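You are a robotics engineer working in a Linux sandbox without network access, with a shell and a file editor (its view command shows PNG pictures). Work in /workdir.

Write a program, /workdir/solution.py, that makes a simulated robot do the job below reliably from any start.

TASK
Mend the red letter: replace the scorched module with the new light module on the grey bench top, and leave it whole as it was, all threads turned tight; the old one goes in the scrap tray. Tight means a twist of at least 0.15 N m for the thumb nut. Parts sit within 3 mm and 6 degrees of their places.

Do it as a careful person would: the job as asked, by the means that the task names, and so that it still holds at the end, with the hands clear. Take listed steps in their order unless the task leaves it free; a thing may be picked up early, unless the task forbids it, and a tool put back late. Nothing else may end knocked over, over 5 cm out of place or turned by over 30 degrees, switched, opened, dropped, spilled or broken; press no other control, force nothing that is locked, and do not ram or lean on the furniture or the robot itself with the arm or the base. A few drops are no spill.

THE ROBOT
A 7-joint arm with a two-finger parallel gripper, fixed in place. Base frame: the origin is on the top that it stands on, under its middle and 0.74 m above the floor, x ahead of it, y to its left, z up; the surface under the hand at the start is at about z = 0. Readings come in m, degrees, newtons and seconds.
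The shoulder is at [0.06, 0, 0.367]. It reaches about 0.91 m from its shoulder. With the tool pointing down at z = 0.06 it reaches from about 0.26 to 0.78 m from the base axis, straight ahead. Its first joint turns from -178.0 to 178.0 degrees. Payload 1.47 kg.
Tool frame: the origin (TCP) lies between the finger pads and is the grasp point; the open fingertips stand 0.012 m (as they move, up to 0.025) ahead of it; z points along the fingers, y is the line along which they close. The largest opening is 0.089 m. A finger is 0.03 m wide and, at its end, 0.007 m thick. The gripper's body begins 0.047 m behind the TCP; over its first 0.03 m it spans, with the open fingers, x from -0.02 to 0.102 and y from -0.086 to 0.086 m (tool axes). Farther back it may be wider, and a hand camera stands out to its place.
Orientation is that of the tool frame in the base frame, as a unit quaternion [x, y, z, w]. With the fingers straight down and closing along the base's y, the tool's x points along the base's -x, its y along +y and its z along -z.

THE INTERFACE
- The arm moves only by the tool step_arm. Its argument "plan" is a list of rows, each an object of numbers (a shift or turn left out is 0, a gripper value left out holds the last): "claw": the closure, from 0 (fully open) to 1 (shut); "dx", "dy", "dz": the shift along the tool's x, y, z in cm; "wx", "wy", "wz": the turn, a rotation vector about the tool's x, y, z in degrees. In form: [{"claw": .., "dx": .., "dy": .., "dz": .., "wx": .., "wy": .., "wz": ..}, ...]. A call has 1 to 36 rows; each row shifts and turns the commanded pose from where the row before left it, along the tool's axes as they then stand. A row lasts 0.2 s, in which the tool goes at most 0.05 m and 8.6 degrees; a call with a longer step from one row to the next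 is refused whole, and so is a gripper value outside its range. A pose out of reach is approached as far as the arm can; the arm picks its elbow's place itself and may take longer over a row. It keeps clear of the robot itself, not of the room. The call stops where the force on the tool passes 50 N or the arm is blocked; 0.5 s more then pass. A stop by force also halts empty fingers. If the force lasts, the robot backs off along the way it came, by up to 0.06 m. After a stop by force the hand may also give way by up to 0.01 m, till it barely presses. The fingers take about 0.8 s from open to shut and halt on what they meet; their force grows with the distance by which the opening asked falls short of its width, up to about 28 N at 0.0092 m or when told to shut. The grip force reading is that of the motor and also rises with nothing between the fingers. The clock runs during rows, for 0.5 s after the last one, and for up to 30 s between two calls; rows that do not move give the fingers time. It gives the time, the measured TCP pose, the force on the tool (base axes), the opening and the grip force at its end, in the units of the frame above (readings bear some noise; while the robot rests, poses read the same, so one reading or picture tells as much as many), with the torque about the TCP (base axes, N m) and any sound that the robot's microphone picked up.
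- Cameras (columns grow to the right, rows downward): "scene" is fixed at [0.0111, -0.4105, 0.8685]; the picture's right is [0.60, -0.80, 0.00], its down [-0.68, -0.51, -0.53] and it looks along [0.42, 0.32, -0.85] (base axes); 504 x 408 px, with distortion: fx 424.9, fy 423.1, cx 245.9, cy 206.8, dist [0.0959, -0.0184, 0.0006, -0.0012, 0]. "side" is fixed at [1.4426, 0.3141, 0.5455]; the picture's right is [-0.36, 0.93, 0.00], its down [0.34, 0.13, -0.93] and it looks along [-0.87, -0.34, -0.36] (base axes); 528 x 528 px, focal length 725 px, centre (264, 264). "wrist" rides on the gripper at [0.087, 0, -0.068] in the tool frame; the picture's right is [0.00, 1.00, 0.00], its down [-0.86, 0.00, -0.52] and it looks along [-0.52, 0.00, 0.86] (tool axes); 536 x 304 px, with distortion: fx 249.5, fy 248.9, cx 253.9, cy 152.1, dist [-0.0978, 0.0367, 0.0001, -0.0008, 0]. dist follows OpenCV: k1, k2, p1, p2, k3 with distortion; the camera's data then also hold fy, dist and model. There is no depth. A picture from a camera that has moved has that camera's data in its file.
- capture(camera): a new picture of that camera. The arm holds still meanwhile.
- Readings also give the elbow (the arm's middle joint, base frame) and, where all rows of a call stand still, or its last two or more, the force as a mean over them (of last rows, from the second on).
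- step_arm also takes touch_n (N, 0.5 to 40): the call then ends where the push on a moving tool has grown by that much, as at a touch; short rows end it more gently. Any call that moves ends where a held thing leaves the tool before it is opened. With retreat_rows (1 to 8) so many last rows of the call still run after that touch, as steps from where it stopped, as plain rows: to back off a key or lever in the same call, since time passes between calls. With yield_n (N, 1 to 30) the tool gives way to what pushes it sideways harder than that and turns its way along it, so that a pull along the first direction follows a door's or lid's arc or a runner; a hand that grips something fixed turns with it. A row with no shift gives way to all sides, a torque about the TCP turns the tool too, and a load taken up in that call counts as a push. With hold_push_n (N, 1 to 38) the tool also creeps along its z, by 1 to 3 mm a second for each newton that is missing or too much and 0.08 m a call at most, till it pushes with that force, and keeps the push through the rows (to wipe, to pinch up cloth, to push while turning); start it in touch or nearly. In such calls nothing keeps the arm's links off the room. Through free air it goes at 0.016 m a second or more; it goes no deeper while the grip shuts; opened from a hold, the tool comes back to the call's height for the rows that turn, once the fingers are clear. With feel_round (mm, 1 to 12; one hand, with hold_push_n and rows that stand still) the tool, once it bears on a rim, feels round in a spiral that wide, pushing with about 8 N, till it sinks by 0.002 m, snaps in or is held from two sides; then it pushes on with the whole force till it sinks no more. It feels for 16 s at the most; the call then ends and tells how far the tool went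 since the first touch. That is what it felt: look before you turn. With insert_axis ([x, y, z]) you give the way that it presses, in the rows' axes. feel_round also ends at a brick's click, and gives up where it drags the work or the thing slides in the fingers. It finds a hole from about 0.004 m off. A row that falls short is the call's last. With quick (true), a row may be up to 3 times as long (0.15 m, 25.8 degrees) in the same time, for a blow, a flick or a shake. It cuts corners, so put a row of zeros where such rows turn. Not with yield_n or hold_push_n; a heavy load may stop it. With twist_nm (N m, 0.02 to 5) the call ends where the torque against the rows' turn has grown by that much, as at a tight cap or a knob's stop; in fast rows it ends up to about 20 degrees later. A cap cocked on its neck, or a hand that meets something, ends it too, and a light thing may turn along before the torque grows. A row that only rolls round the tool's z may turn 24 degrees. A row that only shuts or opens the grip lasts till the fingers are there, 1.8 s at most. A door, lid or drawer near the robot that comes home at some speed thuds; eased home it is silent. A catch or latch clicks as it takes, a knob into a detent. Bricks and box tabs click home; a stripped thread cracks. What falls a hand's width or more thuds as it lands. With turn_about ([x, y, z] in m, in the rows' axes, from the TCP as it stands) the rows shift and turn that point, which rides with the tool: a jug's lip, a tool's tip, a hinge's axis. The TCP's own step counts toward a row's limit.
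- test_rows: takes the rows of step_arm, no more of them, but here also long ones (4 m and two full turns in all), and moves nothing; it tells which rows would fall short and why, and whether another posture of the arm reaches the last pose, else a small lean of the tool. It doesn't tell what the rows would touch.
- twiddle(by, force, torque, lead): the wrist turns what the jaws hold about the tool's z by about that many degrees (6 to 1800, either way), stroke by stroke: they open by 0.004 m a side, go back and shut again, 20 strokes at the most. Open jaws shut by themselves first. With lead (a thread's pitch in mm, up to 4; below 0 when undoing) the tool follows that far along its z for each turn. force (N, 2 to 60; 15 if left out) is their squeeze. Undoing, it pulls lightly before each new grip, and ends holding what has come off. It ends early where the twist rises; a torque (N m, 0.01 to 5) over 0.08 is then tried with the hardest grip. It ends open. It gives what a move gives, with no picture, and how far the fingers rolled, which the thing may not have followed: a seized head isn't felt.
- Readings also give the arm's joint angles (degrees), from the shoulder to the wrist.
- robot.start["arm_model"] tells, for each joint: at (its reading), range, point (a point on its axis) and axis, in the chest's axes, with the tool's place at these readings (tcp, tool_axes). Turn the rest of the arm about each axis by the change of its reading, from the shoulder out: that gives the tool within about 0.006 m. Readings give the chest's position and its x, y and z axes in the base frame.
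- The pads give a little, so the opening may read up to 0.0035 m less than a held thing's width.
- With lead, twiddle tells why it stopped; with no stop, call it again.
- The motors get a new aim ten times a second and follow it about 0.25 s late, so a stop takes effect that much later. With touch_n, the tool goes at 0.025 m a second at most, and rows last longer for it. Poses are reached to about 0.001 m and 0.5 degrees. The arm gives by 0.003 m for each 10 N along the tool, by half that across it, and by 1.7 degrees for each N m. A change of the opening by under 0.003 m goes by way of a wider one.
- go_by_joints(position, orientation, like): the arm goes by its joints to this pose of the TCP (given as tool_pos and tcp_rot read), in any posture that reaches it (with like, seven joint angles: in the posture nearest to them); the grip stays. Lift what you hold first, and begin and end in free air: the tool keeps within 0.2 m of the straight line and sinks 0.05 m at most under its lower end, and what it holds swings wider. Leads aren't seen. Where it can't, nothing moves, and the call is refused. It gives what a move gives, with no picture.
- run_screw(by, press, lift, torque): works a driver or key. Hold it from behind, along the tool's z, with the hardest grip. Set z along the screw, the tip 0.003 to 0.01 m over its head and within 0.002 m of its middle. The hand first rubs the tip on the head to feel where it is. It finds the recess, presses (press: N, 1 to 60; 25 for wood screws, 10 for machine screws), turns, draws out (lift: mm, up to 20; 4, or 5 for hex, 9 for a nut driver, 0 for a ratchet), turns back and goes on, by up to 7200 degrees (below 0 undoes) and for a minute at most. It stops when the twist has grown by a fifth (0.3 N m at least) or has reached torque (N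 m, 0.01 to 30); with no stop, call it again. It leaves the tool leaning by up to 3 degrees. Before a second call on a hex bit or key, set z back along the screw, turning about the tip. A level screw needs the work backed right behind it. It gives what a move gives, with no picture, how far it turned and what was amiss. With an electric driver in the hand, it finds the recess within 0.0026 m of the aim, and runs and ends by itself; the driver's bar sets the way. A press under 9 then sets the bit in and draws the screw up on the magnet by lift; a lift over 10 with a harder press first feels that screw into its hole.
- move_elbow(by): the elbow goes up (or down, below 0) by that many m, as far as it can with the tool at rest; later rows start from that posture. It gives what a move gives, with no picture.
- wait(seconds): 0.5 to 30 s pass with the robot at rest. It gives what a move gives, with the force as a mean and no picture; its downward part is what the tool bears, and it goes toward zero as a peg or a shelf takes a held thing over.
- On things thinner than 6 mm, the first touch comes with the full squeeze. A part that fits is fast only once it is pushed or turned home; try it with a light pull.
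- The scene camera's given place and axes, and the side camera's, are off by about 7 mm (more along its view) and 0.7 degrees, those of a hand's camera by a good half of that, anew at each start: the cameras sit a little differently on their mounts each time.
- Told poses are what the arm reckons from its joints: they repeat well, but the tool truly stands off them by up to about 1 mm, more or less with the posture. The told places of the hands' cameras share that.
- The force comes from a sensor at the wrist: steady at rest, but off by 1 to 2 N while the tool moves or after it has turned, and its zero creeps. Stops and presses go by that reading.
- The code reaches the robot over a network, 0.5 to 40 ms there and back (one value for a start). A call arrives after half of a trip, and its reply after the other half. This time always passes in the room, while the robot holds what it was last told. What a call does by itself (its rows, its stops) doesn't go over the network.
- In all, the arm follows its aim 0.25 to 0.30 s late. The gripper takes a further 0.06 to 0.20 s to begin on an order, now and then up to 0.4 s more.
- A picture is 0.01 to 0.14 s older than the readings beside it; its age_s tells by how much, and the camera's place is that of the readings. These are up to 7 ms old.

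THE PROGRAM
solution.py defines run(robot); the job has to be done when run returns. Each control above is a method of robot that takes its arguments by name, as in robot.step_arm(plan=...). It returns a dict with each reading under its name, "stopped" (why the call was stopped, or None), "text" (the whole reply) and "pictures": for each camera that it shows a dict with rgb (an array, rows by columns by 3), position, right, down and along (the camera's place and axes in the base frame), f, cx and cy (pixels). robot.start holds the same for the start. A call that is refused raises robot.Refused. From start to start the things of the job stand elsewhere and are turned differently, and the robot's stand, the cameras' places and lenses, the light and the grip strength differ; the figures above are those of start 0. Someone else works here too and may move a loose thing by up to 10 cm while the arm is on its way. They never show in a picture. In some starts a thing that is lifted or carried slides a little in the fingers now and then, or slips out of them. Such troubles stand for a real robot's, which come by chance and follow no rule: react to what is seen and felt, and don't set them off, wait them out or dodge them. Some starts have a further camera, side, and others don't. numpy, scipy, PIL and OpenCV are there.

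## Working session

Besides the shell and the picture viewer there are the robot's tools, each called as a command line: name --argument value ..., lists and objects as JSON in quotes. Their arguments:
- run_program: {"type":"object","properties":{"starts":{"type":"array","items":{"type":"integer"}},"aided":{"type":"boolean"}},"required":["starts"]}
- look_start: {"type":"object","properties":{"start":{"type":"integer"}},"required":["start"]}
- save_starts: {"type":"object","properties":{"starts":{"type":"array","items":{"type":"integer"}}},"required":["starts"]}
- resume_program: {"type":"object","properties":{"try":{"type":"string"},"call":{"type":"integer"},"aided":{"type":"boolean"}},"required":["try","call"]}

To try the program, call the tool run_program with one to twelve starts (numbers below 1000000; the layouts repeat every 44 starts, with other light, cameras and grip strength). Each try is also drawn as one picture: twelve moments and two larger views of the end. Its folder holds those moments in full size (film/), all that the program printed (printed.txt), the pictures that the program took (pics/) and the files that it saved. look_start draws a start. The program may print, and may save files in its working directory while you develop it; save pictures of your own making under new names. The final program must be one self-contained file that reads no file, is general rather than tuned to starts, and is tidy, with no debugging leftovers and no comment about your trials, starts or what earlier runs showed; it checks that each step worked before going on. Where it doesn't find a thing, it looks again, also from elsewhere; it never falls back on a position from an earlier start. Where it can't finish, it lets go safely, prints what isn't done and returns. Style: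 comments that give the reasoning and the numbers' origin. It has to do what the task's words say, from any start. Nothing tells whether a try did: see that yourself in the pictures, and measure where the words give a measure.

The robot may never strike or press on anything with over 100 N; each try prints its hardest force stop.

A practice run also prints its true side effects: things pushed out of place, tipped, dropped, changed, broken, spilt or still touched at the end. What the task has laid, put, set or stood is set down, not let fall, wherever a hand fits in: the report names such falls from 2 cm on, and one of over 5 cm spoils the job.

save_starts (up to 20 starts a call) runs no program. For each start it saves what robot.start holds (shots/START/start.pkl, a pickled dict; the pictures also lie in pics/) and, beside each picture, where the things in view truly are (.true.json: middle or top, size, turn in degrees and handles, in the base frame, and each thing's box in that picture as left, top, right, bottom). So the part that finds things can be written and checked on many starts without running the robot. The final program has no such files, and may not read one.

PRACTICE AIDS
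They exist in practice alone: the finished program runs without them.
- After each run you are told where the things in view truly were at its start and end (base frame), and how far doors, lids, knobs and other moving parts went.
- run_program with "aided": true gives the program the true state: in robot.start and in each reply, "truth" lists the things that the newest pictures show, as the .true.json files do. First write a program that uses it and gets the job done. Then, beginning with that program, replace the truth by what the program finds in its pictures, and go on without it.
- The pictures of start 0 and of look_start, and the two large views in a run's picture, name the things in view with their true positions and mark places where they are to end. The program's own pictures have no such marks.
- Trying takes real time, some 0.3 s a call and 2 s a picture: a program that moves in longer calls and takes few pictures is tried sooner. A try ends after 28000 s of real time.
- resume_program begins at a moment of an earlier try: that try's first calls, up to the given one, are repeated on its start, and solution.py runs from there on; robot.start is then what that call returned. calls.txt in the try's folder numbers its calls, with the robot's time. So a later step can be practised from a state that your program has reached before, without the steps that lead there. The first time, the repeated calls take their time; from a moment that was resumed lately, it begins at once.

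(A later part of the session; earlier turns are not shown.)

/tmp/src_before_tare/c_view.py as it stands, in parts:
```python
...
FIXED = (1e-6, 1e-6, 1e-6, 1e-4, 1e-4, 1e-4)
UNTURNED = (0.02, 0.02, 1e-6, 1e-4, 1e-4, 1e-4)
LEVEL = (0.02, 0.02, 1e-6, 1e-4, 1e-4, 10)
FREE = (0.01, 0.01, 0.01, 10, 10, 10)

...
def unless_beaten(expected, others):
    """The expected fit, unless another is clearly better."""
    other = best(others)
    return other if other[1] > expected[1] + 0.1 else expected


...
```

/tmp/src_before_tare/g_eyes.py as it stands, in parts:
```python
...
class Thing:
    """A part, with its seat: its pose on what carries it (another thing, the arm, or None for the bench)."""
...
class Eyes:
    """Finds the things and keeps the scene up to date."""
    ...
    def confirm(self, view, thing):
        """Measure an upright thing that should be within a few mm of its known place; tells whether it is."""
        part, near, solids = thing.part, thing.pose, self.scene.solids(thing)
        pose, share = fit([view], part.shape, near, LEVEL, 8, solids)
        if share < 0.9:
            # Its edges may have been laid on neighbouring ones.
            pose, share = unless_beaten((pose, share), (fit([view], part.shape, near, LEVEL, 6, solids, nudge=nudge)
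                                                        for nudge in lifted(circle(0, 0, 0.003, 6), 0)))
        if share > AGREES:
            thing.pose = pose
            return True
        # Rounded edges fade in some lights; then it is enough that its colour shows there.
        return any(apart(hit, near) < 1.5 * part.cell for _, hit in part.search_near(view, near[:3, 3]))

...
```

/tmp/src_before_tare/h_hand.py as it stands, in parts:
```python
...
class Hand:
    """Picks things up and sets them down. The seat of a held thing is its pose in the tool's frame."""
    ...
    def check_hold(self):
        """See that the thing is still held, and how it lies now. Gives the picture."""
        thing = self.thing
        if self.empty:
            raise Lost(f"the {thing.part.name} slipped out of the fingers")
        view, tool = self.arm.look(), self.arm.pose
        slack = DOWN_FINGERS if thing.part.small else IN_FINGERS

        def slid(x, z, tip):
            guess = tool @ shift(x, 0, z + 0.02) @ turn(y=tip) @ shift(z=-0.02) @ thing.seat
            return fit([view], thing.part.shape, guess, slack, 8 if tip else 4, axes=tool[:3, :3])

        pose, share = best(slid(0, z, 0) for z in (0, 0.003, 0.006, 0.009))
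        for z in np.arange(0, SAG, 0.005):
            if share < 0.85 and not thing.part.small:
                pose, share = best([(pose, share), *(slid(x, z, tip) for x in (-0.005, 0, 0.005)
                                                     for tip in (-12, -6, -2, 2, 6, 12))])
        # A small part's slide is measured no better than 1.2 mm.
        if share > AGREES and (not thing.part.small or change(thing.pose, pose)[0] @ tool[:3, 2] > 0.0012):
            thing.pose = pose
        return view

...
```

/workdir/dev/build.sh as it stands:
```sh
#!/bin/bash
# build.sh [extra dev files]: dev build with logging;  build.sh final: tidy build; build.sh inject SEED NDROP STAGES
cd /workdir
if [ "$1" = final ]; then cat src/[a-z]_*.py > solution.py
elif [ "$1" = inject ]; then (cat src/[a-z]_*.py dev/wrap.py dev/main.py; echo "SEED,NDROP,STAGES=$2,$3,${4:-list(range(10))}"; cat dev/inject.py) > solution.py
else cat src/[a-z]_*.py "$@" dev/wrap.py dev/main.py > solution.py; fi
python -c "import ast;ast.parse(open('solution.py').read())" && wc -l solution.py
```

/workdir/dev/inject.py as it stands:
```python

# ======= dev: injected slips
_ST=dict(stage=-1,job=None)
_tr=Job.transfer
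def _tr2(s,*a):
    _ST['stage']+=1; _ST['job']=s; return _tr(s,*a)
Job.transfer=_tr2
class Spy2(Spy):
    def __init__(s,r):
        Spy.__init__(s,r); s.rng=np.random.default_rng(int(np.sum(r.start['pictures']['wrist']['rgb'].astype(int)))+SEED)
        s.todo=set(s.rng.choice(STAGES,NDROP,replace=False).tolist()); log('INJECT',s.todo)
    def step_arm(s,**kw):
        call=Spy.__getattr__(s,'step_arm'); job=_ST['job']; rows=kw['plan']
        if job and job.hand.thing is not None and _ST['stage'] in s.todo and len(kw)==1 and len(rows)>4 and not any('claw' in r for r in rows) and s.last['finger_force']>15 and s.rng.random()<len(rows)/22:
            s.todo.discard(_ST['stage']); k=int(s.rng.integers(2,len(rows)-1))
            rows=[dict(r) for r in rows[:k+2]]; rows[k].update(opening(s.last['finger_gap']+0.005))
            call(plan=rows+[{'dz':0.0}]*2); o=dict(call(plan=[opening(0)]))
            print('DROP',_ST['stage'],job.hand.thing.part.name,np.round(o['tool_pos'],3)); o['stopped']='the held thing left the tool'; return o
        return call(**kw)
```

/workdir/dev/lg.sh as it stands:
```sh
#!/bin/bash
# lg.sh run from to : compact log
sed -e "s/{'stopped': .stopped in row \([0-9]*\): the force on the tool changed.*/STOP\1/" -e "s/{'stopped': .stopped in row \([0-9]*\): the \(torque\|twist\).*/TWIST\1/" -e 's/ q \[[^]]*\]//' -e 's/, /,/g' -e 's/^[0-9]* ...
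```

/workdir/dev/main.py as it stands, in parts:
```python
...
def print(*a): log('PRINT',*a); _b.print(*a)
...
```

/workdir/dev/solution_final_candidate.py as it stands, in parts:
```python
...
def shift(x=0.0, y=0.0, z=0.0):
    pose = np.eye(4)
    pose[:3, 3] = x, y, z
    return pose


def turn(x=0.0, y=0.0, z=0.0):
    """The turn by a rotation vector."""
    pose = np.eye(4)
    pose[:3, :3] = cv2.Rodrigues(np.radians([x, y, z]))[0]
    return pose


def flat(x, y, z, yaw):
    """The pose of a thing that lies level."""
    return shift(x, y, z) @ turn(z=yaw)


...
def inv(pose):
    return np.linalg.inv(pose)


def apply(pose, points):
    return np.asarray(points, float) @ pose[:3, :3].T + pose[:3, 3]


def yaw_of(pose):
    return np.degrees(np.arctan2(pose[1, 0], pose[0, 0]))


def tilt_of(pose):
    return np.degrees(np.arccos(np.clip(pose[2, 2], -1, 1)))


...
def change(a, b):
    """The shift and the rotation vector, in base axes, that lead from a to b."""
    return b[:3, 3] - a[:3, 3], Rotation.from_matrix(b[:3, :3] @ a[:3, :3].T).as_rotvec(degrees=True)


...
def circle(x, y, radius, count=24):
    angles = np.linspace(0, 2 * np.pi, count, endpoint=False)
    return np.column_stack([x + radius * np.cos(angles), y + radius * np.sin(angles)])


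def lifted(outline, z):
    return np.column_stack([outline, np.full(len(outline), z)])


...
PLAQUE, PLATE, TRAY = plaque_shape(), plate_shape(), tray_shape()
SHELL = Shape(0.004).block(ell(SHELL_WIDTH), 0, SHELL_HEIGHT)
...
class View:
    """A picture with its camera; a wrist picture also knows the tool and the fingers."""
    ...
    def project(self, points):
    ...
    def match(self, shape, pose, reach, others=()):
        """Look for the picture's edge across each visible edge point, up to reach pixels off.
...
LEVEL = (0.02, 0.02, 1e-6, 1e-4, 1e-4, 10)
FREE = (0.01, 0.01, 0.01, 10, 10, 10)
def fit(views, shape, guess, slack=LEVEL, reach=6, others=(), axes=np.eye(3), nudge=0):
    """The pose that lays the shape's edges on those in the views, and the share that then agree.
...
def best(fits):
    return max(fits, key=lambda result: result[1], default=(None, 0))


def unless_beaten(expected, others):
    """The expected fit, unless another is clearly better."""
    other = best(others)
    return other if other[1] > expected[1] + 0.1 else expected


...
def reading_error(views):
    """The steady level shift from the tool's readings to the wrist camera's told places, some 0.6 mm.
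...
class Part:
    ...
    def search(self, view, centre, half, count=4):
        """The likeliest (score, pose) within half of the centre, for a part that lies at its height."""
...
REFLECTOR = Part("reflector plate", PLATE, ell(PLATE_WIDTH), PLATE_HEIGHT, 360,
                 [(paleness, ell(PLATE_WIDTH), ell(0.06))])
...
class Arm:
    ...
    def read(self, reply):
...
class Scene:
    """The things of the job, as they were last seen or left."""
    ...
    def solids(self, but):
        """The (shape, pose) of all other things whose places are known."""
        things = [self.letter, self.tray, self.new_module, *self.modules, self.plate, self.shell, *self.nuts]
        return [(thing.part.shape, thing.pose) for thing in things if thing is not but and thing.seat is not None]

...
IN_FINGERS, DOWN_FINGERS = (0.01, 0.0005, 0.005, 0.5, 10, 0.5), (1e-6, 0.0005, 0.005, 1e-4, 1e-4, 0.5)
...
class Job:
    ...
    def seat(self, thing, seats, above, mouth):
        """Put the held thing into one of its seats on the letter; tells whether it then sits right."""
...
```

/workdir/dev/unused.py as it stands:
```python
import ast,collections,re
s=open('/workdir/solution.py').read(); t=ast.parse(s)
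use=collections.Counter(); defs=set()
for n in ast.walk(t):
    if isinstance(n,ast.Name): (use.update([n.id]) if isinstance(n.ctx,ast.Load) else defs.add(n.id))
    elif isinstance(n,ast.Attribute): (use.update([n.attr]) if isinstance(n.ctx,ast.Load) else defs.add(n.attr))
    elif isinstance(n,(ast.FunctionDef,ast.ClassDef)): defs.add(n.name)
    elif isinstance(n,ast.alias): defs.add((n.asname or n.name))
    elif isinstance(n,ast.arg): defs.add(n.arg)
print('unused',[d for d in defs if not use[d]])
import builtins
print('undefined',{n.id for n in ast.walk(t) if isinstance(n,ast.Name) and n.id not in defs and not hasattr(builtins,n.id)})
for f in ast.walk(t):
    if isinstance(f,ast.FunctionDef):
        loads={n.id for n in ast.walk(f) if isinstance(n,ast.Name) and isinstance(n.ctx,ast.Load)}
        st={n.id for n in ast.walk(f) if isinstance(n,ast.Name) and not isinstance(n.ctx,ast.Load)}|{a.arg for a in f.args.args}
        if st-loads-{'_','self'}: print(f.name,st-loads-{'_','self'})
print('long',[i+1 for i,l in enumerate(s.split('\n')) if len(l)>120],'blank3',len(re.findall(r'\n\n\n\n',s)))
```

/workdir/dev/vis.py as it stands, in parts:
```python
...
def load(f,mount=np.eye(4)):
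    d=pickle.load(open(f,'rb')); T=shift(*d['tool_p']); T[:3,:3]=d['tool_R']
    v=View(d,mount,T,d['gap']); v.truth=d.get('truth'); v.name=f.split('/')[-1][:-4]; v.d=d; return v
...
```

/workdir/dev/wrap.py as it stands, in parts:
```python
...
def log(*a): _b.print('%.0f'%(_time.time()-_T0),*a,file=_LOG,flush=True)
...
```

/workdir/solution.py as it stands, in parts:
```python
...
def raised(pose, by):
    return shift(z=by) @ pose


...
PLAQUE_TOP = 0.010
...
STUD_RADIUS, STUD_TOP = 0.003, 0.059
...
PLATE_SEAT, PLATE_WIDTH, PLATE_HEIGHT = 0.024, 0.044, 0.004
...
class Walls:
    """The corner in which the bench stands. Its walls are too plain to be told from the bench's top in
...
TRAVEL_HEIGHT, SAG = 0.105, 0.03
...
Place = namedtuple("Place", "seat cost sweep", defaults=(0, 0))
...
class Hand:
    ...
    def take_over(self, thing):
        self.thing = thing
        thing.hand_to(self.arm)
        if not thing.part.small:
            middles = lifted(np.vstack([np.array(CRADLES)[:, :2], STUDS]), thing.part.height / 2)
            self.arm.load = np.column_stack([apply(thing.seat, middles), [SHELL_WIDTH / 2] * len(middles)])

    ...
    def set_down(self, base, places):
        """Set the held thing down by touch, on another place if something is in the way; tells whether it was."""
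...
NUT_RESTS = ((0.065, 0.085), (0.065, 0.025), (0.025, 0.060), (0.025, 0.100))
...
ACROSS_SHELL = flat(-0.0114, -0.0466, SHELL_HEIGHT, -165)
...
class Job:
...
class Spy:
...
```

```bash
cd /workdir && cat > dev/off.py <<'E'
import glob,json,pickle,sys
from PIL import Image
exec(''.join(open(f).read() for f in sorted(glob.glob('/workdir/src/[a-z]_*.py'))))
np.set_printoptions(precision=2,suppress=True,linewidth=200)
def ps(T): return '(%.1f %.1f %.1f y%.1f t%.1f)'%(*(T[:3,3]*1000),yaw_of(T),min(tilt_of(T),180-tilt_of(T)))
def pkview(f,mount):
    d=pickle.load(open(f,'rb')); T=shift(*d['tool_p']); T[:3,:3]=d['tool_R']
    return View(d,mount,T,d['gap']),d
def picview(run,i,ref,gap):
    mount=pickle.load(open(f'/workdir/runs/{ref}/mount.pkl','rb'))
    vs=[pkview(f,mount)[0] for f in sorted(glob.glob(f'/workdir/runs/{ref}/s_*.pkl'))[2:13]]
    corr=shift(*reading_error(vs)); rel=inv(corr@vs[0].tool)@vs[0].told
    f=sorted(glob.glob(f'/workdir/runs/{run}/pics/*wrist.png'))[i]
    d=json.load(open(sorted(glob.glob(f[:-4]+'*.json'))[0])); d['rgb']=np.array(Image.open(f).convert('RGB'))
    told=View(d).told
    return View(d,mount,told@inv(rel),gap)
def draw(v,items,name,k=3):
    im=cv2.resize(np.uint8(v.rgb),None,fx=k,fy=k,interpolation=cv2.INTER_CUBIC)
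    for shape,pose,col,others in items:
        p,_,m=v.match(shape,pose,3,others)
        for q in v.project(p): cv2.circle(im,tuple(int(round(x)) for x in (q+.5)*k-.5),2,col,-1)
    Image.fromarray(im).save(name)
E
cat > /tmp/a.py <<'E'
exec(open('/workdir/dev/off.py').read())
R,ref='036_start1001','037_start1001'
v=picview(R,32,ref,0.0437)
p,s=fit([v],PLATE,flat(.3049,-.2158,.024,180),LEVEL,8); print(ps(p),s); seat=inv(v.tool)@p; print('seat',ps(seat))
for i in (33,34,35,36,37):
    v=picview(R,i,ref,0.0437); tool=v.tool; print(i,'tool',ps(tool),'expected',ps(tool@seat))
    res=[]
    for z in np.arange(0,0.04,0.005):
        for tip in (-12,-6,0,6,12):
            g=tool@shift(0,0,z+.02)@turn(y=tip)@shift(z=-.02)@seat
            q,s=fit([v],PLATE,g,IN_FINGERS,8,axes=tool[:3,:3]); res.append((s,z,tip,q))
    res.sort(key=lambda r:-r[0])
    for s,z,tip,q in res[:2]: print('   %.2f'%s,z,tip,ps(q),[np.round(x*k,1) for x,k in zip(change(seat,inv(tool)@q),(1e3,1))], 'under TCP', np.round(1e3*(inv(q)@tool)[:3,3],1),'low corner',apply(q,REFLECTOR.corners)[:,2].min().round(4))
R,ref='036_start5026','037_start5026'
sc=Scene(); sc.letter.pose=flat(.2035,-.3135,0,180); sc.nuts[1].seat=None
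for i,g in ((61,.036),(62,.037),(64,.0228),(65,.0228),(66,.0228),(68,.0228),(81,.036),(84,.0228)):
    v=picview(R,i,ref,g); o=sc.solids(sc.letter)
    p,s=fit([v],PLAQUE,sc.letter.pose,LEVEL,8,o); p2,s2=fit([v],SHELL,sc.shell.pose,LEVEL,8,sc.solids(sc.shell))
    alt=best(fit([v],PLAQUE,sc.letter.pose,LEVEL,6,o,nudge=n) for n in lifted(circle(0,0,.003,6),0))
    print(i,'plaque',ps(p),'%.2f'%s,len(v.match(PLAQUE,p,3,o)[0]),'alt',ps(alt[0]),'%.2f'%alt[1],'shell',ps(p2),'%.2f'%s2)
    if i==61: sc.letter.pose=p
    if i==64: draw(v,[(PLAQUE,sc.letter.pose,(0,255,0),o),(PLAQUE,p,(0,200,255),o)],'/tmp/d64.png',2)
E
python /tmp/a.py
```

```text
(304.6 -215.9 24.0 y179.9 t0.0) 1.0
seat (-22.4 -48.2 15.1 y-89.7 t0.1)
33 tool (505.4 -250.0 95.2 y-104.9 t0.1) expected (557.7 -240.7 80.1 y-15.2 t0.2)
   0.63 0.005 6 (557.0 -240.6 72.5 y-14.7 t4.1) [array([0.1, 0.7, 7.6]), array([-0.3,  4.2, -0.6])] under TCP [-47.8 -23.7  20.7] low corner 0.0659
   0.61 0.01 6 (556.9 -240.7 72.3 y-14.7 t4.2) [array([0.2, 0.7, 7.9]), array([-0.3,  4.4, -0.6])] under TCP [-47.7 -23.6  20.9] low corner 0.0654
34 tool (411.5 34.0 59.6 y-105.5 t4.3) expected (464.2 43.6 46.4 y-15.8 t4.3)
   0.61 0.01 0 (463.4 44.1 37.0 y-16.1 t3.3) [array([0.4, 1. , 9.4]), array([-0.5,  1.1,  0.3])] under TCP [-47.2 -22.9  23.6] low corner 0.0311
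   0.60 0.005 6 (463.7 43.7 39.3 y-15.2 t0.2) [array([0.5, 0.6, 7.1]), array([-0.3,  4.5, -0.6])] under TCP [-47.9 -23.2  20.1] low corner 0.0391
35 tool (634.4 96.4 62.7 y165.5 t1.5) expected (644.2 43.8 48.8 y-104.8 t1.5)
   0.59 0.005 6 (644.5 44.3 41.4 y-104.4 t2.9) [array([-0. ,  0.7,  7.4]), array([-0.1,  4.1, -0.5])] under TCP [-47.6 -23.8  20.8] low corner 0.0357
   0.58 0.015 0 (644.1 44.8 38.0 y-105.3 t0.3) [array([ 0.5,  1.1, 10.8]), array([-0.6,  1.6,  0.5])] under TCP [-47.2 -23.1  24.7] low corner 0.0374
36 tool (-25.5 -283.6 63.1 y165.1 t1.6) expected (-16.1 -336.3 49.4 y-105.3 t1.6)
   0.60 0.005 6 (-16.4 -335.8 42.8 y-104.6 t3.9) [array([0.5, 0.5, 6.6]), array([-0. ,  5. , -0.6])] under TCP [-47.9 -23.3  19.7] low corner 0.0353
   0.56 0.01 0 (-16.4 -335.3 40.0 y-105.7 t0.7) [array([0.7, 1.1, 9.4]), array([-0.3,  1.1,  0.4])] under TCP [-47.  -22.6  23.8] low corner 0.0388
37 tool (346.6 54.8 64.4 y-44.4 t1.3) expected (364.4 105.2 50.5 y45.3 t1.3)
   0.61 0.01 0 (364.0 104.4 41.0 y44.8 t0.4) [array([0.4, 1.1, 9.5]), array([-0.5,  1.1,  0.4])] under TCP [-47.1 -23.   23.7] low corner 0.0402
   0.59 0.005 0 (364.3 104.5 42.4 y45.3 t2.1) [array([0.5, 0.8, 8. ]), array([-0.4,  3. , -0.1])] under TCP [-47.6 -23.1  21.5] low corner 0.0385
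61 plaque (203.8 -314.1 -0.0 y-179.6 t0.0) 0.79 77 alt (203.8 -314.1 -0.0 y-179.6 t0.0) 0.79 shell (203.0 -313.3 10.0 y-179.3 t0.0) 1.00
62 plaque (203.9 -313.0 -0.0 y-179.4 t0.0) 1.00 44 alt (203.9 -313.0 -0.0 y-179.4 t0.0) 1.00 shell (203.2 -313.2 10.0 y-179.4 t0.0) 1.00
64 plaque (203.2 -322.5 -0.0 y-179.6 t0.0) 0.73 41 alt (203.2 -318.3 -0.0 y-179.7 t0.0) 0.92 shell (202.9 -313.6 10.0 y-179.3 t0.0) 0.97
65 plaque (203.4 -323.7 -0.0 y-179.7 t0.0) 0.81 42 alt (203.4 -319.1 -0.0 y-179.6 t0.0) 0.96 shell (202.9 -313.8 10.0 y-179.5 t0.0) 0.89
66 plaque (203.4 -309.0 -0.0 y-179.6 t0.0) 0.92 24 alt (203.4 -314.1 -0.0 y-179.7 t0.0) 0.96 shell (202.9 -313.7 10.0 y-179.5 t0.0) 0.94
68 plaque (203.5 -328.1 -0.0 y-179.5 t0.0) 0.51 65 alt (203.4 -323.0 -0.0 y-179.6 t0.0) 0.85 shell (203.1 -313.7 10.0 y-179.4 t0.0) 0.86
81 plaque (204.2 -313.0 -0.0 y-179.5 t0.0) 0.97 58 alt (204.2 -313.0 -0.0 y-179.5 t0.0) 0.97 shell (203.3 -313.7 10.0 y-179.4 t0.0) 1.00
84 plaque (204.0 -313.9 -0.0 y-179.6 t0.0) 0.85 68 alt (204.0 -313.9 -0.0 y-179.6 t0.0) 0.85 shell (202.9 -313.4 10.0 y-179.4 t0.0) 0.94
```

View /tmp/d64.png

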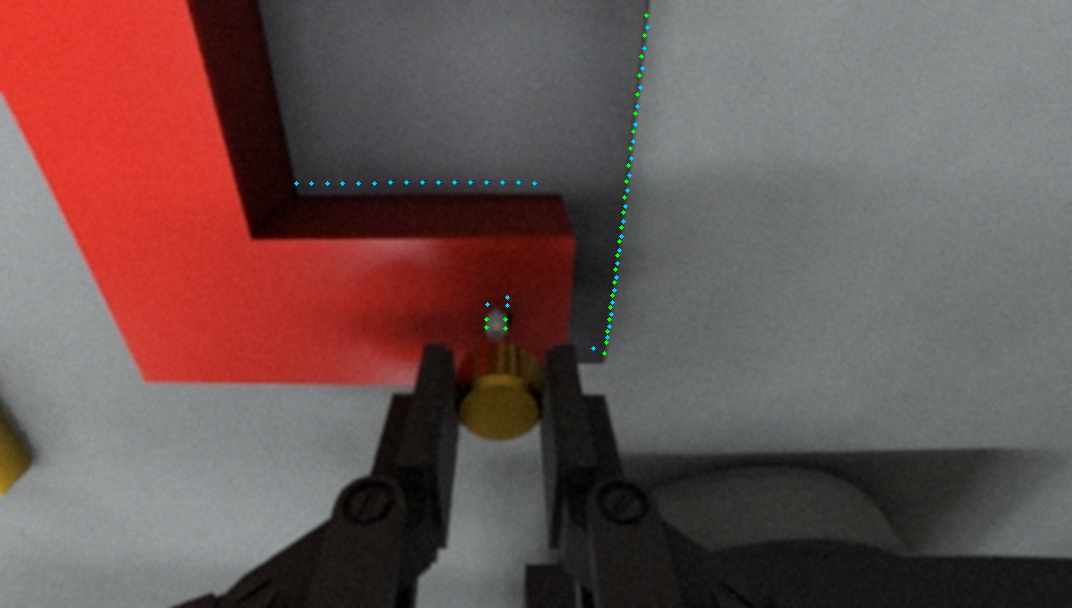

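```bash
cd /workdir && cat > /tmp/a.py <<'E'
exec(open('/workdir/dev/off.py').read())
R,ref='036_start1001','037_start1001'
v=picview(R,32,ref,0.0437)
p,s=fit([v],PLATE,flat(.3049,-.2158,.024,180),LEVEL,8); seat=inv(v.tool)@p
for i in (33,34,35,36,37):
    v=picview(R,i,ref,0.0437); tool=v.tool; print(i,'tool',ps(tool),'expected',ps(tool@seat))
    res=[]
    for z in np.arange(0,0.03,0.005):
        for tip in (-6,0,6):
          for roll in (-6,0,6):
            g=tool@shift(0,0,z+.02)@turn(x=roll,y=tip)@shift(z=-.02)@seat
            q,s=fit([v],PLATE,g,FREE,8,axes=tool[:3,:3]); res.append((s,z,tip,roll,q))
    res.sort(key=lambda r:-r[0]); print('  hits',sum(r[0]>0.85 for r in res),len(res))
    for s,z,tip,roll,q in res[:2]: print('   %.2f'%s,z,tip,roll,ps(q),[np.round(x*k,1) for x,k in zip(change(seat,inv(tool)@q),(1e3,1))], 'TCP', np.round(1e3*(inv(q)@tool)[:3,3],1),'low corner',apply(q,REFLECTOR.corners)[:,2].min().round(4))
    if i==34: draw(v,[(PLATE,res[0][-1],(0,255,0),())],'/tmp/d34.png',2)
R,ref='036_start5026','037_start5026'
sc=Scene(); sc.letter.pose=flat(.2039,-.3135,0,-179.6); sc.nuts[1].seat=None
for i,g in ((62,.037),(64,.0228),(65,.0228),(66,.0228),(68,.0228),(84,.0228)):
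    v=picview(R,i,ref,g); o=sc.solids(sc.letter)
    for sl in (0.003,0.002,0.001):
        S=(sl,sl,1e-6,1e-4,1e-4,10)
        p,s=fit([v],PLAQUE,sc.letter.pose,S,8,o)
        alt=best(fit([v],PLAQUE,sc.letter.pose,S,6,o,nudge=n) for n in lifted(circle(0,0,.003,6),0))
        print(i,sl,'plaque',ps(p),'%.2f'%s,len(v.match(PLAQUE,p,3,o)[0]),'alt',ps(alt[0]),'%.2f'%alt[1])
E
python /tmp/a.py; sed -n 22,56p src/h_hand.py; grep -n "^AGREES\|AGREES =" -B1 src/*.py
```

```text
33 tool (505.4 -250.0 95.2 y-104.9 t0.1) expected (557.7 -240.7 80.1 y-15.2 t0.2)
  hits 14 54
   0.99 0.005 -6 0 (556.5 -240.8 65.6 y-15.4 t10.2) [array([ 0.4,  1.2, 14.5]), array([-9.3,  4. , -0.2])] TCP [-51.1 -23.8  19.9] low corner 0.0577
   0.99 0.005 0 -6 (556.5 -240.8 65.6 y-15.4 t10.2) [array([ 0.4,  1.2, 14.5]), array([-9.4,  4. , -0.2])] TCP [-51.1 -23.8  19.9] low corner 0.0577
34 tool (411.5 34.0 59.6 y-105.5 t4.3) expected (464.2 43.6 46.4 y-15.8 t4.3)
  hits 21 54
   1.00 0.0 -6 -6 (463.3 44.5 31.8 y-15.4 t9.2) [array([ 0.5,  1.2, 14.6]), array([-9.4,  4. , -0.1])] TCP [-51.1 -23.8  19.9] low corner 0.0202
   1.00 0.0 0 -6 (463.3 44.5 31.8 y-15.4 t9.2) [array([ 0.5,  1.2, 14.6]), array([-9.4,  4. , -0.1])] TCP [-51.1 -23.8  19.9] low corner 0.0202
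35 tool (634.4 96.4 62.7 y165.5 t1.5) expected (644.2 43.8 48.8 y-104.8 t1.5)
  hits 10 54
   0.98 0.005 6 -6 (644.2 44.8 34.2 y-104.9 t9.1) [array([ 0.5,  1.2, 14.6]), array([-9.4,  4. , -0.1])] TCP [-51.  -23.8  20. ] low corner 0.0262
   0.98 0.01 6 -6 (644.2 44.8 34.2 y-104.9 t9.1) [array([ 0.5,  1.2, 14.6]), array([-9.4,  4. , -0.1])] TCP [-51.  -23.8  20. ] low corner 0.0262
36 tool (-25.5 -283.6 63.1 y165.1 t1.6) expected (-16.1 -336.3 49.4 y-105.3 t1.6)
  hits 10 54
   0.96 0.005 0 0 (-16.1 -335.4 34.9 y-105.4 t8.8) [array([ 0.5,  1.2, 14.5]), array([-9.4,  4. ,  0. ])] TCP [-51.  -23.8  19.9] low corner 0.0272
   0.96 0.01 0 6 (-16.1 -335.4 34.9 y-105.4 t8.8) [array([ 0.5,  1.2, 14.5]), array([-9.4,  4. , -0. ])] TCP [-51.  -23.8  19.9] low corner 0.0272
37 tool (346.6 54.8 64.4 y-44.4 t1.3) expected (364.4 105.2 50.5 y45.3 t1.3)
  hits 15 54
   0.99 0.015 6 0 (364.1 104.4 35.7 y44.9 t8.7) [array([ 0.6,  1. , 14.8]), array([-8.9,  4.2,  0.1])] TCP [-51.  -24.   20.5] low corner 0.0288
   0.99 0.005 -6 -6 (364.0 104.3 36.0 y45.1 t9.1) [array([ 0.5,  1.2, 14.5]), array([-9.4,  4. ,  0. ])] TCP [-51.  -23.8  19.9] low corner 0.0284
62 0.003 plaque (203.9 -313.0 -0.0 y-179.4 t0.0) 1.00 44 alt (203.9 -313.0 -0.0 y-179.4 t0.0) 1.00
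62 0.002 plaque (203.9 -313.0 -0.0 y-179.4 t0.0) 1.00 44 alt (203.9 -313.0 -0.0 y-179.4 t0.0) 1.00
62 0.001 plaque (203.9 -313.0 -0.0 y-179.4 t0.0) 1.00 44 alt (203.9 -313.0 -0.0 y-179.4 t0.0) 1.00
64 0.003 plaque (203.1 -313.8 0.0 y-179.6 t0.0) 0.96 27 alt (203.1 -313.8 0.0 y-179.6 t0.0) 0.96
64 0.002 plaque (203.1 -313.6 0.0 y-179.6 t0.0) 0.96 27 alt (203.1 -313.6 0.0 y-179.6 t0.0) 0.96
64 0.001 plaque (203.2 -313.5 0.0 y-179.6 t0.0) 0.96 27 alt (203.2 -313.5 0.0 y-179.6 t0.0) 0.96
65 0.003 plaque (203.3 -313.8 0.0 y-179.7 t0.0) 0.92 26 alt (203.3 -313.8 0.0 y-179.7 t0.0) 0.92
65 0.002 plaque (203.3 -313.6 0.0 y-179.7 t0.0) 0.92 26 alt (203.3 -313.6 0.0 y-179.6 t0.0) 0.92
65 0.001 plaque (203.4 -313.5 0.0 y-179.6 t0.0) 0.92 26 alt (203.4 -313.5 0.0 y-179.6 t0.0) 0.92
66 0.003 plaque (203.4 -313.4 0.0 y-179.7 t0.0) 0.96 27 alt (203.4 -313.3 -0.0 y-179.6 t0.0) 1.00
66 0.002 plaque (203.4 -313.5 0.0 y-179.6 t0.0) 0.96 27 alt (203.4 -313.5 0.0 y-179.6 t0.0) 0.96
66 0.001 plaque (203.5 -313.5 0.0 y-179.6 t0.0) 0.96 27 alt (203.5 -313.5 0.0 y-179.6 t0.0) 0.96
68 0.003 plaque (203.3 -313.6 0.0 y-179.6 t0.0) 0.85 27 alt (203.3 -313.6 0.0 y-179.6 t0.0) 0.85
68 0.002 plaque (203.4 -313.6 0.0 y-179.6 t0.0) 0.85 27 alt (203.4 -313.6 0.0 y-179.6 t0.0) 0.85
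68 0.001 plaque (203.4 -313.5 0.0 y-179.6 t0.0) 0.85 27 alt (203.4 -313.5 0.0 y-179.6 t0.0) 0.85
84 0.003 plaque (204.0 -313.9 -0.0 y-179.6 t0.0) 0.84 68 alt (204.0 -313.9 -0.0 y-179.6 t0.0) 0.85
84 0.002 plaque (204.0 -313.9 -0.0 y-179.5 t0.0) 0.84 68 alt (204.0 -313.9 -0.0 y-179.6 t0.0) 0.85
84 0.001 plaque (204.0 -313.9 -0.0 y-179.5 t0.0) 0.85 68 alt (204.0 -313.9 -0.0 y-179.5 t0.0) 0.87
    """Grips across the strokes of the L.

    Best is the stem beside the centre of mass, with the camera towards the bend, where it sees corners.
    The others are for a part that has fallen among other things.
    """
    spots = [(BEND[0], -0.023 + along, 270, 100 * along) for along in np.arange(0, 0.11, 0.015)]
    spots += [(along, BEND[1], 180, 8 + 100 * along) for along in np.arange(0, 0.07, 0.015)]
    return [upright_grip(x, y, tips, yaw + flip, width, cost + more + flip / 60)
            for x, y, yaw, more in spots for flip in (0, 180)]


def strokes(sweeps):
    """The rolls at which a stroke on a nut may begin, with its length and the cost of a short one."""
    return [(roll, sweep, 360 / sweep - 2) for sweep in sweeps for roll in range(0, 360, 30 if sweep > 60 else 15)]


# The cradles' brackets stand 4 mm high under the fingertips. The plate is so thin that it is held
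# safely only with the tips well past it, which they can't be when it lies flat on the bench.
NUT_TIPS = 0.003
GRIPS = {THUMB_NUT: [upright_grip(0, 0, NUT_TIPS, yaw, NUT_WIDTH) for yaw in range(0, 360, 30)],
         RED_SHELL: ell_grips(0.012, SHELL_WIDTH),
         REFLECTOR: [grip for tips, cost in ((-0.008, 0), (-0.004, 4), (-0.0003, 8), (0.001, 16))
                     for grip in ell_grips(tips, PLATE_WIDTH, cost)],
         SCORCHED_MODULE: [upright_grip(0, 0, 0.0053, yaw, MODULE_WIDTH) for yaw in (0, 180)],
         LIGHT_MODULE: [upright_grip(0, 0, 0.0048, yaw, MODULE_WIDTH) for yaw in (0, 180)]}


def leaning_grips(thing, to_right):
    """Grips for a small thing that lies tipped over, or where the hand can't get straight above it.

    If it is to be righted, those cost least from which another lean brings it nearest to upright.
    """
    pose, grips = thing.pose, []
    corners, middle = apply(pose, thing.part.corners), apply(pose, thing.part.middle)
    # The fingers lie flat on it at quarter turns from its most level axis.
src/g_eyes.py-96-# A true match has 0.8 or more of its edge points on edges, a chance one about 0.4.
src/g_eyes.py:97:AGREES = 0.6
```

View /tmp/d34.png

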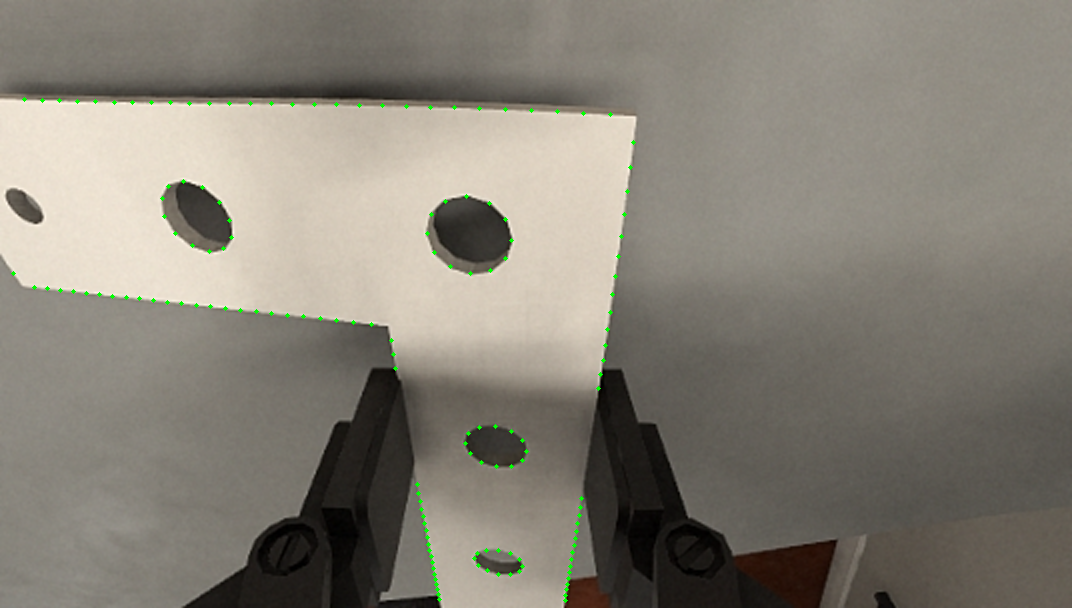

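```bash
cd /workdir && cp -r src /tmp/src_036 && python - <<'E'
def sub(f,a,b):
    p='/workdir/src/'+f; s=open(p).read(); assert s.count(a)==1,(f,a,s.count(a)); open(p,'w').write(s.replace(a,b))
sub('c_view.py','LEVEL = (0.02, 0.02, 1e-6, 1e-4, 1e-4, 10)\n','NEARBY = (0.003, 0.003, 1e-6, 1e-4, 1e-4, 10)\nLEVEL = (0.02, 0.02, 1e-6, 1e-4, 1e-4, 10)\n')
sub('g_eyes.py','''        pose, share = fit([view], part.shape, near, LEVEL, 8, solids)
''','''        # With more slack, a thing of which only one edge shows would wander along it.
        pose, share = fit([view], part.shape, near, NEARBY, 8, solids)
''')
sub('g_eyes.py','fit([view], part.shape, near, LEVEL, 6, solids, nudge=nudge)','fit([view], part.shape, near, NEARBY, 6, solids, nudge=nudge)')
sub('h_hand.py','''        def slid(x, z, tip):
            guess = tool @ shift(x, 0, z + 0.02) @ turn(y=tip) @ shift(z=-0.02) @ thing.seat
            return fit([view], thing.part.shape, guess, slack, 8 if tip else 4, axes=tool[:3, :3])
''','''        def slid(x, z, tip, cant=0):
            guess = tool @ shift(x, 0, z + 0.02) @ turn(cant, tip) @ shift(z=-0.02) @ thing.seat
            return fit([view], thing.part.shape, guess, FREE if cant else slack, 8 if tip else 4, axes=tool[:3, :3])
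''')
sub('h_hand.py','''        # A small part's slide is measured''','''        if share < 0.85 and thing.part is REFLECTOR:
            # The thin plate may also cant, when one of its edges slides further than the other.
            pose, share = unless_beaten((pose, share), (slid(0, z, tip, cant) for z in (0, 0.005, 0.01)
                                                        for tip in (-6, -2, 2, 6) for cant in (-12, -6, 6, 12)))
        # A small part's slide is measured''')
E
cat > /tmp/a.py <<'E'
exec(open('/workdir/dev/off.py').read())
import time,types
R,ref='036_start1001','037_start1001'
v=picview(R,32,ref,0.0437)
p,s=fit([v],PLATE,flat(.3049,-.2158,.024,180),LEVEL,8); seat=inv(v.tool)@p
for i in (32,33,34,35,36,37,58):
    v=picview(R,i,ref,0.0437)
    arm=types.SimpleNamespace(pose=v.tool,gap=.0437,look=lambda:v)
    h=Hand(arm,None,None); h.thing=Thing(REFLECTOR,arm,seat.copy()); t=time.time(); h.check_hold()
    print(i,[np.round(x*k,1) for x,k in zip(change(seat,h.thing.seat),(1e3,1))],'%.2f'%fit([v],PLATE,h.thing.pose,FIXED,2)[1],'%.1fs'%(time.time()-t))
R,ref='036_start5026','037_start5026'
sc=Scene(); sc.letter.pose=flat(.2038,-.3141,0,-179.6); sc.nuts[1].seat=None; e=Eyes(None,sc)
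for i in (62,*range(64,79)):
    v=picview(R,i,ref,.037 if i==62 else .0228); print(i,e.confirm(v,sc.letter),ps(sc.letter.pose))
E
python /tmp/a.py; dev/build.sh final; python dev/unused.py; dev/build.sh
```

```text
32 [array([ 0.1, -0. , -0. ]), array([0. , 0.1, 0. ])] 1.00 0.1s
33 [array([ 0.4,  1.2, 14.5]), array([-9.4,  4.1, -0.2])] 0.99 3.5s
34 [array([ 0.5,  1.2, 14.6]), array([-9.4,  4. , -0.1])] 1.00 3.4s
35 [array([ 0.5,  1.2, 14.6]), array([-9.4,  4. , -0.1])] 0.98 3.2s
36 [array([ 0.5,  1.1, 14.4]), array([-9.3,  4. , -0. ])] 0.96 3.2s
37 [array([ 0.6,  1.1, 14.3]), array([-9.3,  4.1, -0. ])] 0.99 3.2s
58 [array([-0.3,  0.1,  4.6]), array([-0.1,  0.2, -0.1])] 0.96 0.1s
2203 solution.py
unused ['__init__', '_', 'run']
undefined {'further', 'trouble'}
long [] blank3 0
2288 solution.pyTraceback (most recent call last):
  File "/tmp/a.py", line 12, in <module>
    sc=Scene(); sc.letter.pose=flat(.2038,-.3141,0,-179.6); sc.nuts[1].seat=None; e=Eyes(None,sc)
                                                                                    ~~~~^^^^^^^^^
  File "<string>", line 1352, in __init__
AttributeError: 'NoneType' object has no attribute 'robot'
```

```bash
cd /workdir && cat > dev/near.py <<'E'
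import sys,re,glob,math
# near misses: poor hold fits, letter jumps, repeated inserts, refused set-downs
for r in sys.argv[1:]:
  for d in sorted(glob.glob(f'/workdir/runs/{r}_*')):
    try: L=open(d+'/log.txt').readlines()
    except: continue
    out=[];n=0
    for l in L:
        m=re.search(r' #(\d+) ',l)
        if m: n=m[1]
        m=re.search(r'held (.*) moved (.*) share (\S+)',l)
        if m and float(m[3])<(0.75 if m[1] in('reflector plate','red shell') else 0.5): out.append(f'#{n} held {m[1]} {m[3]}')
        m=re.search(r'confirm letter \((\S+) (\S+) .*-> \((\S+) (\S+) .* share (\S+)',l)
        if m:
            j=math.hypot(float(m[1])-float(m[3]),float(m[2])-float(m[4]))
            if j>2.5: out.append(f'#{n} jump {j:.1f} {m[5]}')
        m=re.search(r'>> put_aside (reflector plate|thumb nut)',l)
        if m: out.append(f'#{n} aside {m[1]}')
    if out: print(d.split('/')[-1],' | '.join(out)[:260])
E
python dev/near.py 028 030 031 033 034 035 037
```

```text
028_start265 #260 held scorched module 0.47 | #460 held thumb nut 0.47
028_start266 #176 held thumb nut 0.38 | #315 held light module 0.48 | #458 held thumb nut 0.44
028_start283 #478 jump 6.8 0.96 | #517 held thumb nut 0.41 | #517 jump 3.9 1.00
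028_start286 #376 held thumb nut 0.45 | #376 jump 3.0 1.00
028_start292 #195 held thumb nut 0.41
028_start295 #71 held thumb nut 0.44 | #307 held light module 0.39
028_start299 #623 jump 3.9 0.97
028_start304 #124 jump 4.0 1.00
028_start307 #68 held thumb nut 0.44 | #448 held thumb nut 0.41 | #448 aside thumb nut | #451 held thumb nut 0.41 | #572 jump 4.7 1.00
030_start292 #83 jump 2.7 1.00 | #329 held light module 0.41
030_start352 #246 held light module 0.13 | #438 held thumb nut 0.47
030_start355 #120 jump 3.0 1.00 | #373 held thumb nut 0.28 | #373 jump 3.9 0.99
030_start357 #70 held thumb nut 0.25 | #792 jump 2.5 1.00
030_start362 #67 held thumb nut 0.31 | #120 held thumb nut 0.28 | #207 held scorched module 0.41
030_start363 #433 held thumb nut 0.47
030_start364 #202 held scorched module 0.04
030_start366 #133 held thumb nut 0.34 | #238 held light module 0.38 | #293 jump 2.6 1.00
030_start367 #116 held thumb nut 0.34
030_start368 #68 held thumb nut 0.31 | #357 jump 2.5 1.00
031_start369 #122 aside thumb nut | #166 jump 3.3 1.00
031_start372 #67 held thumb nut 0.28
031_start378 #68 held thumb nut 0.34 | #123 held thumb nut 0.34 | #203 held scorched module 0.37
031_start385 #124 held thumb nut 0.47 | #240 held light module 0.46
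031_start388 #68 held thumb nut 0.38 | #199 held scorched module 0.25
031_start393 #127 held thumb nut 0.34
033_start400 #69 held thumb nut 0.25
033_start410 #67 held thumb nut 0.47 | #116 held thumb nut 0.41
033_start412 #73 held thumb nut 0.31 | #126 held thumb nut 0.34
034_start418 #71 held thumb nut 0.31
034_start427 #179 jump 2.6 1.00 | #403 held light module 0.12
034_start434 #290 held light module 0.40
034_start440 #306 held light module 0.32
034_start441 #68 held thumb nut 0.44
034_start447 #67 held thumb nut 0.47 | #202 held scorched module 0.45
035_start484 #249 held light module 0.28
035_start486 #175 jump 3.0 0.94
035_start495 #123 held thumb nut 0.41
035_start503 #67 held thumb nut 0.19
035_start506 #72 held thumb nut 0.47 | #265 held scorched module 0.44
037_start1001 #102 aside thumb nut
```

```bash
cd /workdir && cat > /tmp/a.py <<'E'
exec(open('/workdir/dev/off.py').read())
R,ref='036_start5026','037_start5026'
sc=Scene(); sc.letter.pose=flat(.2038,-.3141,0,-179.6); sc.nuts[1].seat=None; e=Eyes.__new__(Eyes); e.scene=sc
for i in (62,*range(64,79)):
    v=picview(R,i,ref,.037 if i==62 else .0228); print(i,e.confirm(v,sc.letter),ps(sc.letter.pose))
R,ref='036_start1001','037_start1001'
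v=picview(R,32,ref,0.0437)
p,s=fit([v],PLATE,flat(.3049,-.2158,.024,180),LEVEL,8); seat=inv(v.tool)@p
v=picview(R,29,ref,0.07); sh,s=best(fit([v],SHELL,flat(.5245+a,-.2754+b,0,150),LEVEL,8) for a in(-.003,0,.003) for b in (-.003,0,.003)); print(ps(sh),s)
v=picview(R,30,ref,0.07); le,s=fit([v],PLAQUE,flat(.3049,-.2158,0,180),LEVEL,8,[(PLATE,p)]); print(ps(le),s)
mount=pickle.load(open(f'/workdir/runs/{ref}/mount.pkl','rb'))
corr=shift(*reading_error([pkview(f,mount)[0] for f in sorted(glob.glob(f'/workdir/runs/{ref}/s_*.pkl'))[2:13]]))
open('/workdir/dev/cant_state.py','w').write('ST='+repr({k:x.tolist() for k,x in dict(seat=seat,shell=sh,letter=le,mount=mount,corr=corr).items()})+'\n')
E
python /tmp/a.py; sed -n 180,186p runs/036_start1001/calls.txt; sed -n 100,109p src/g_eyes.py; grep -n "start\[" src/*.py; ls shots | head -50 | tr '\n' ' '
```

```text
62 True (203.9 -313.0 -0.0 y-179.4 t0.0)
64 True (203.1 -313.3 -0.0 y-179.7 t0.0)
65 True (203.3 -313.4 -0.0 y-179.7 t0.0)
66 True (203.4 -313.4 -0.0 y-179.7 t0.0)
67 True (203.5 -313.4 -0.0 y-179.6 t0.0)
68 True (203.4 -313.5 -0.0 y-179.6 t0.0)
69 True (203.7 -313.7 -0.0 y-179.6 t0.0)
70 True (203.5 -313.5 -0.0 y-179.6 t0.0)
71 True (203.6 -313.8 -0.0 y-179.6 t0.0)
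72 True (203.3 -314.0 -0.0 y-179.6 t0.0)
73 True (203.4 -314.4 -0.0 y-179.7 t0.0)
74 True (203.2 -314.4 -0.0 y-179.6 t0.0)
75 True (203.5 -314.4 -0.0 y-179.7 t0.0)
76 True (203.6 -314.6 -0.0 y-179.6 t0.0)
77 True (203.4 -314.6 -0.0 y-179.6 t0.0)
78 True (203.4 -314.6 -0.0 y-179.6 t0.0)
(524.5 -275.2 0.0 y149.7 t0.0) 1.0
(304.5 -215.5 -0.0 y180.0 t0.0) 0.9708029197080292
180 344.3 s capture
181 346.9 s step_arm
182 348.5 s step_arm
183 355.1 s step_arm
184 355.1 s test_rows
185 355.1 s capture
186 358.2 s step_arm


class Eyes:
    """Finds the things and keeps the scene up to date."""

    def __init__(self, arm, scene):
        self.arm, self.scene = arm, scene
        self.fixed = [camera for camera in arm.robot.start["pictures"] if camera != "wrist"]
        self.overview = []

src/d_search.py:169:    a, b, c = np.sum(way[:, :2] ** 2, 1), np.sum(start[:, :2] * way[:, :2], 1), np.sum(start[:, :2] ** 2, 1)
src/d_search.py:172:    side, end = -b / a - across, -start[:, 2] / way[:, 2] - along
src/e_body.py:75:        model = start["arm_model"]
src/e_body.py:76:        chest = shift(*start["chest position"])
src/e_body.py:77:        chest[:3, :3] = np.transpose(start["chest axes"])
src/g_eyes.py:107:        self.fixed = [camera for camera in arm.robot.start["pictures"] if camera != "wrist"]
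src/g_eyes.py:137:        views = [View(picture) for picture in self.arm.robot.start["pictures"].values()]
0 1 10 11 12 13 14 15 16 17 18 19 2 20 21 22 23 24 25 26 27 28 29 292 3 30 31 32 33 34 35 36 37 38 39 4 40 41 42 43 5 6 7 8 87 9 
```

```bash
cd /workdir && python - <<'E'
import pickle,json
d=pickle.load(open('shots/33/start.pkl','rb'))
open('dev/cant_state.py','a').write('MODEL='+repr(json.loads(json.dumps(d['arm_model'],default=lambda x:x.tolist())))+'\n')
E
cat > dev/cant_main.py <<'E'
def run(robot):
    robot=Spy(robot); robot.start.setdefault('arm_model',MODEL); robot.start.setdefault('pictures',{})
    try:
        job=Job(robot); sc,arm=job.scene,job.arm; S={k:np.array(v) for k,v in ST.items()}
        arm.mount,arm.correction=S['mount'],S['corr']; arm.read(robot.start)
        sc.letter.pose=S['letter']; sc.shell.base,sc.shell.seat=None,S['shell']
        sc.nuts[0].seat=flat(*NUT_RESTS[0],PLAQUE_TOP,0); sc.nuts[1].seat=flat(*NUT_RESTS[1],PLAQUE_TOP,0)
        sc.walls=Walls(raised(S['letter'],0.01))
        class B:
            def distance(s,p): return np.maximum(p[...,1]+0.38+0.4*p[...,2],p[...,2]-0.27)
        sc.bench=B()
        sc.plate.base,sc.plate.seat=None,arm.pose@S['seat']; job.hand.take_over(sc.plate)
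        if MODE==0: print('set down',job.hand.set_down(sc.shell,[Place(ACROSS_SHELL)]),sc.plate.upright)
        else: print('seated',job.seat(sc.plate,[shift(z=PLATE_SEAT)],STUD_TOP-PLATE_SEAT+SAG,STUD_TOP-PLATE_SEAT))
    except Exception: log(_tb.format_exc()); _b.print(_tb.format_exc()[-300:])
E
dev/build.sh; (cat dev/cant_state.py dev/cant_main.py; echo MODE=0) >> solution.py
```

```text
2288 solution.py
```

resume_program --try "036_start1001" --call 183 --aided true

```text
start 1001: the program ran to its end; ended at 369 s after 10 calls; force stops 0; side effects: none; picture: runs/038_start1001/film.png
truly, at the start (base frame, m): light module middle [0.063, -0.204, 0.008], turned -135.0 degrees; letter shell middle [0.306, -0.215, 0.03], turned 180.0 degrees; thumb nut middle [0.354, -0.297, 0.057], turned 180.0 degrees; thumb nut middle [0.252, -0.141, 0.057], turned 180.0 degrees; scrap tray top [0.657, -0.084, 0.004], turned -144.0 degrees; scrap tray middle [0.657, -0.084, 0.013], turned -144.0 degrees; letter plaque middle [0.307, -0.215, 0.03], turned 180.0 degrees
truly, at the end (base frame, m): light module middle [0.353, -0.253, 0.021], turned -90.0 degrees; light module middle [0.063, -0.204, 0.008], turned -135.0 degrees; light module middle [0.349, -0.141, 0.021], turned -180.0 degrees; light module middle [0.294, -0.142, 0.021], turned -180.0 degrees; reflector plate middle [0.559, -0.24, 0.042], turned -15.0 degrees; letter shell middle [0.525, -0.275, 0.02], turned 150.0 degrees; thumb nut middle [0.28, -0.276, 0.017], turned 91.0 degrees; thumb nut middle [0.239, -0.241, 0.017], turned 93.0 degrees; scorched module middle [0.353, -0.197, 0.021], turned -90.0 degrees; scrap tray top [0.657, -0.084, 0.004], turned -144.0 degrees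; letter plaque middle [0.307, -0.215, 0.03], turned -180.0 degrees; scrap tray middle [0.657, -0.084, 0.013], turned -144.0 degrees; leaflet middle [0.233, -0.484, 0.133], turned 178.0 degrees
set down True True
```

```bash
cd /workdir && dev/lg.sh 038_start1001 0 100 190; sed -i 's/^MODE=0$/MODE=1/' solution.py
```

```text
>> set_down red shell(524.5 -275.2 0.0 y149.7 t0.0)
>> bring red shell(524.5 -275.2 0.0 y149.7 t0.0)
#1 step n=4 t356 (506.2 -250.8 135.4 y-105.0 t0.2) F [-0.42,0.22,-0.71] T [0.02,-0.03,-0.01] g44.0/27 
   plan_rows n1 cost 0.03 worst 0.00 opt 0 0.0s
#2 step n=5 t358 (505.6 -249.7 94.7 y-105.3 t0.2) F [-0.14,0.07,-0.98] T [0.0,-0.05,-0.01] g44.0/27 
#3 test_rows {'n': 2} {}
   held reflector plate moved [ 0.7  1.5 14.5] [-9.4  4.1 -0.1] share 1.00 (556.0 -240.9 65.1 y-15.8 t10.3) true (557.0 -240.0 47.0 y-16.0 t0.0)
   confirm red shell (524.5 -275.2 0.0 y149.7 t0.0) -> (524.9 -275.2 0.0 y149.7 t0.0) share 1.00 
#5 step n=4 t362 (503.3 -250.6 90.1 y-104.4 t10.2) F [-0.01,0.4,-0.86] T [-0.05,-0.05,-0.01] g44.0/27 
#6 step touch_n=3 n=7 t364 (503.3 -250.2 65.3 y-105.0 t10.3) F [0.3,0.0,-0.2] T [-0.01,0.07,0.01] g44.0/28 
#7 step touch_n=2 n=12 t366 (503.4 -250.3 60.1 y-105.0 t10.2) F [0.0,0.0,0.7] T [-0.09,-0.02,-0.02] g44.0/27 STOP8
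>> release red shell(524.9 -275.2 0.0 y149.7 t0.0)
#8 step n=1 t367 (503.4 -250.3 60.0 y-105.0 t10.2) F [-0.05,0.05,0.04] T [0.0,-0.01,0.0] g58.3/0 
#9 step n=5 t369 (496.8 -251.1 99.1 y-105.0 t10.2) F [-0.15,0.07,-0.09] T [-0.01,0.0,-0.01] g58.3/0 
   confirm red shell (524.9 -275.2 0.0 y149.7 t0.0) -> (524.7 -275.3 0.0 y149.8 t0.0) share 1.00 
   confirm reflector plate (558.0 -240.8 40.0 y-15.2 t0.0) -> (558.2 -240.8 40.0 y-15.5 t0.0) share 1.00 
PRINT set down True True
```

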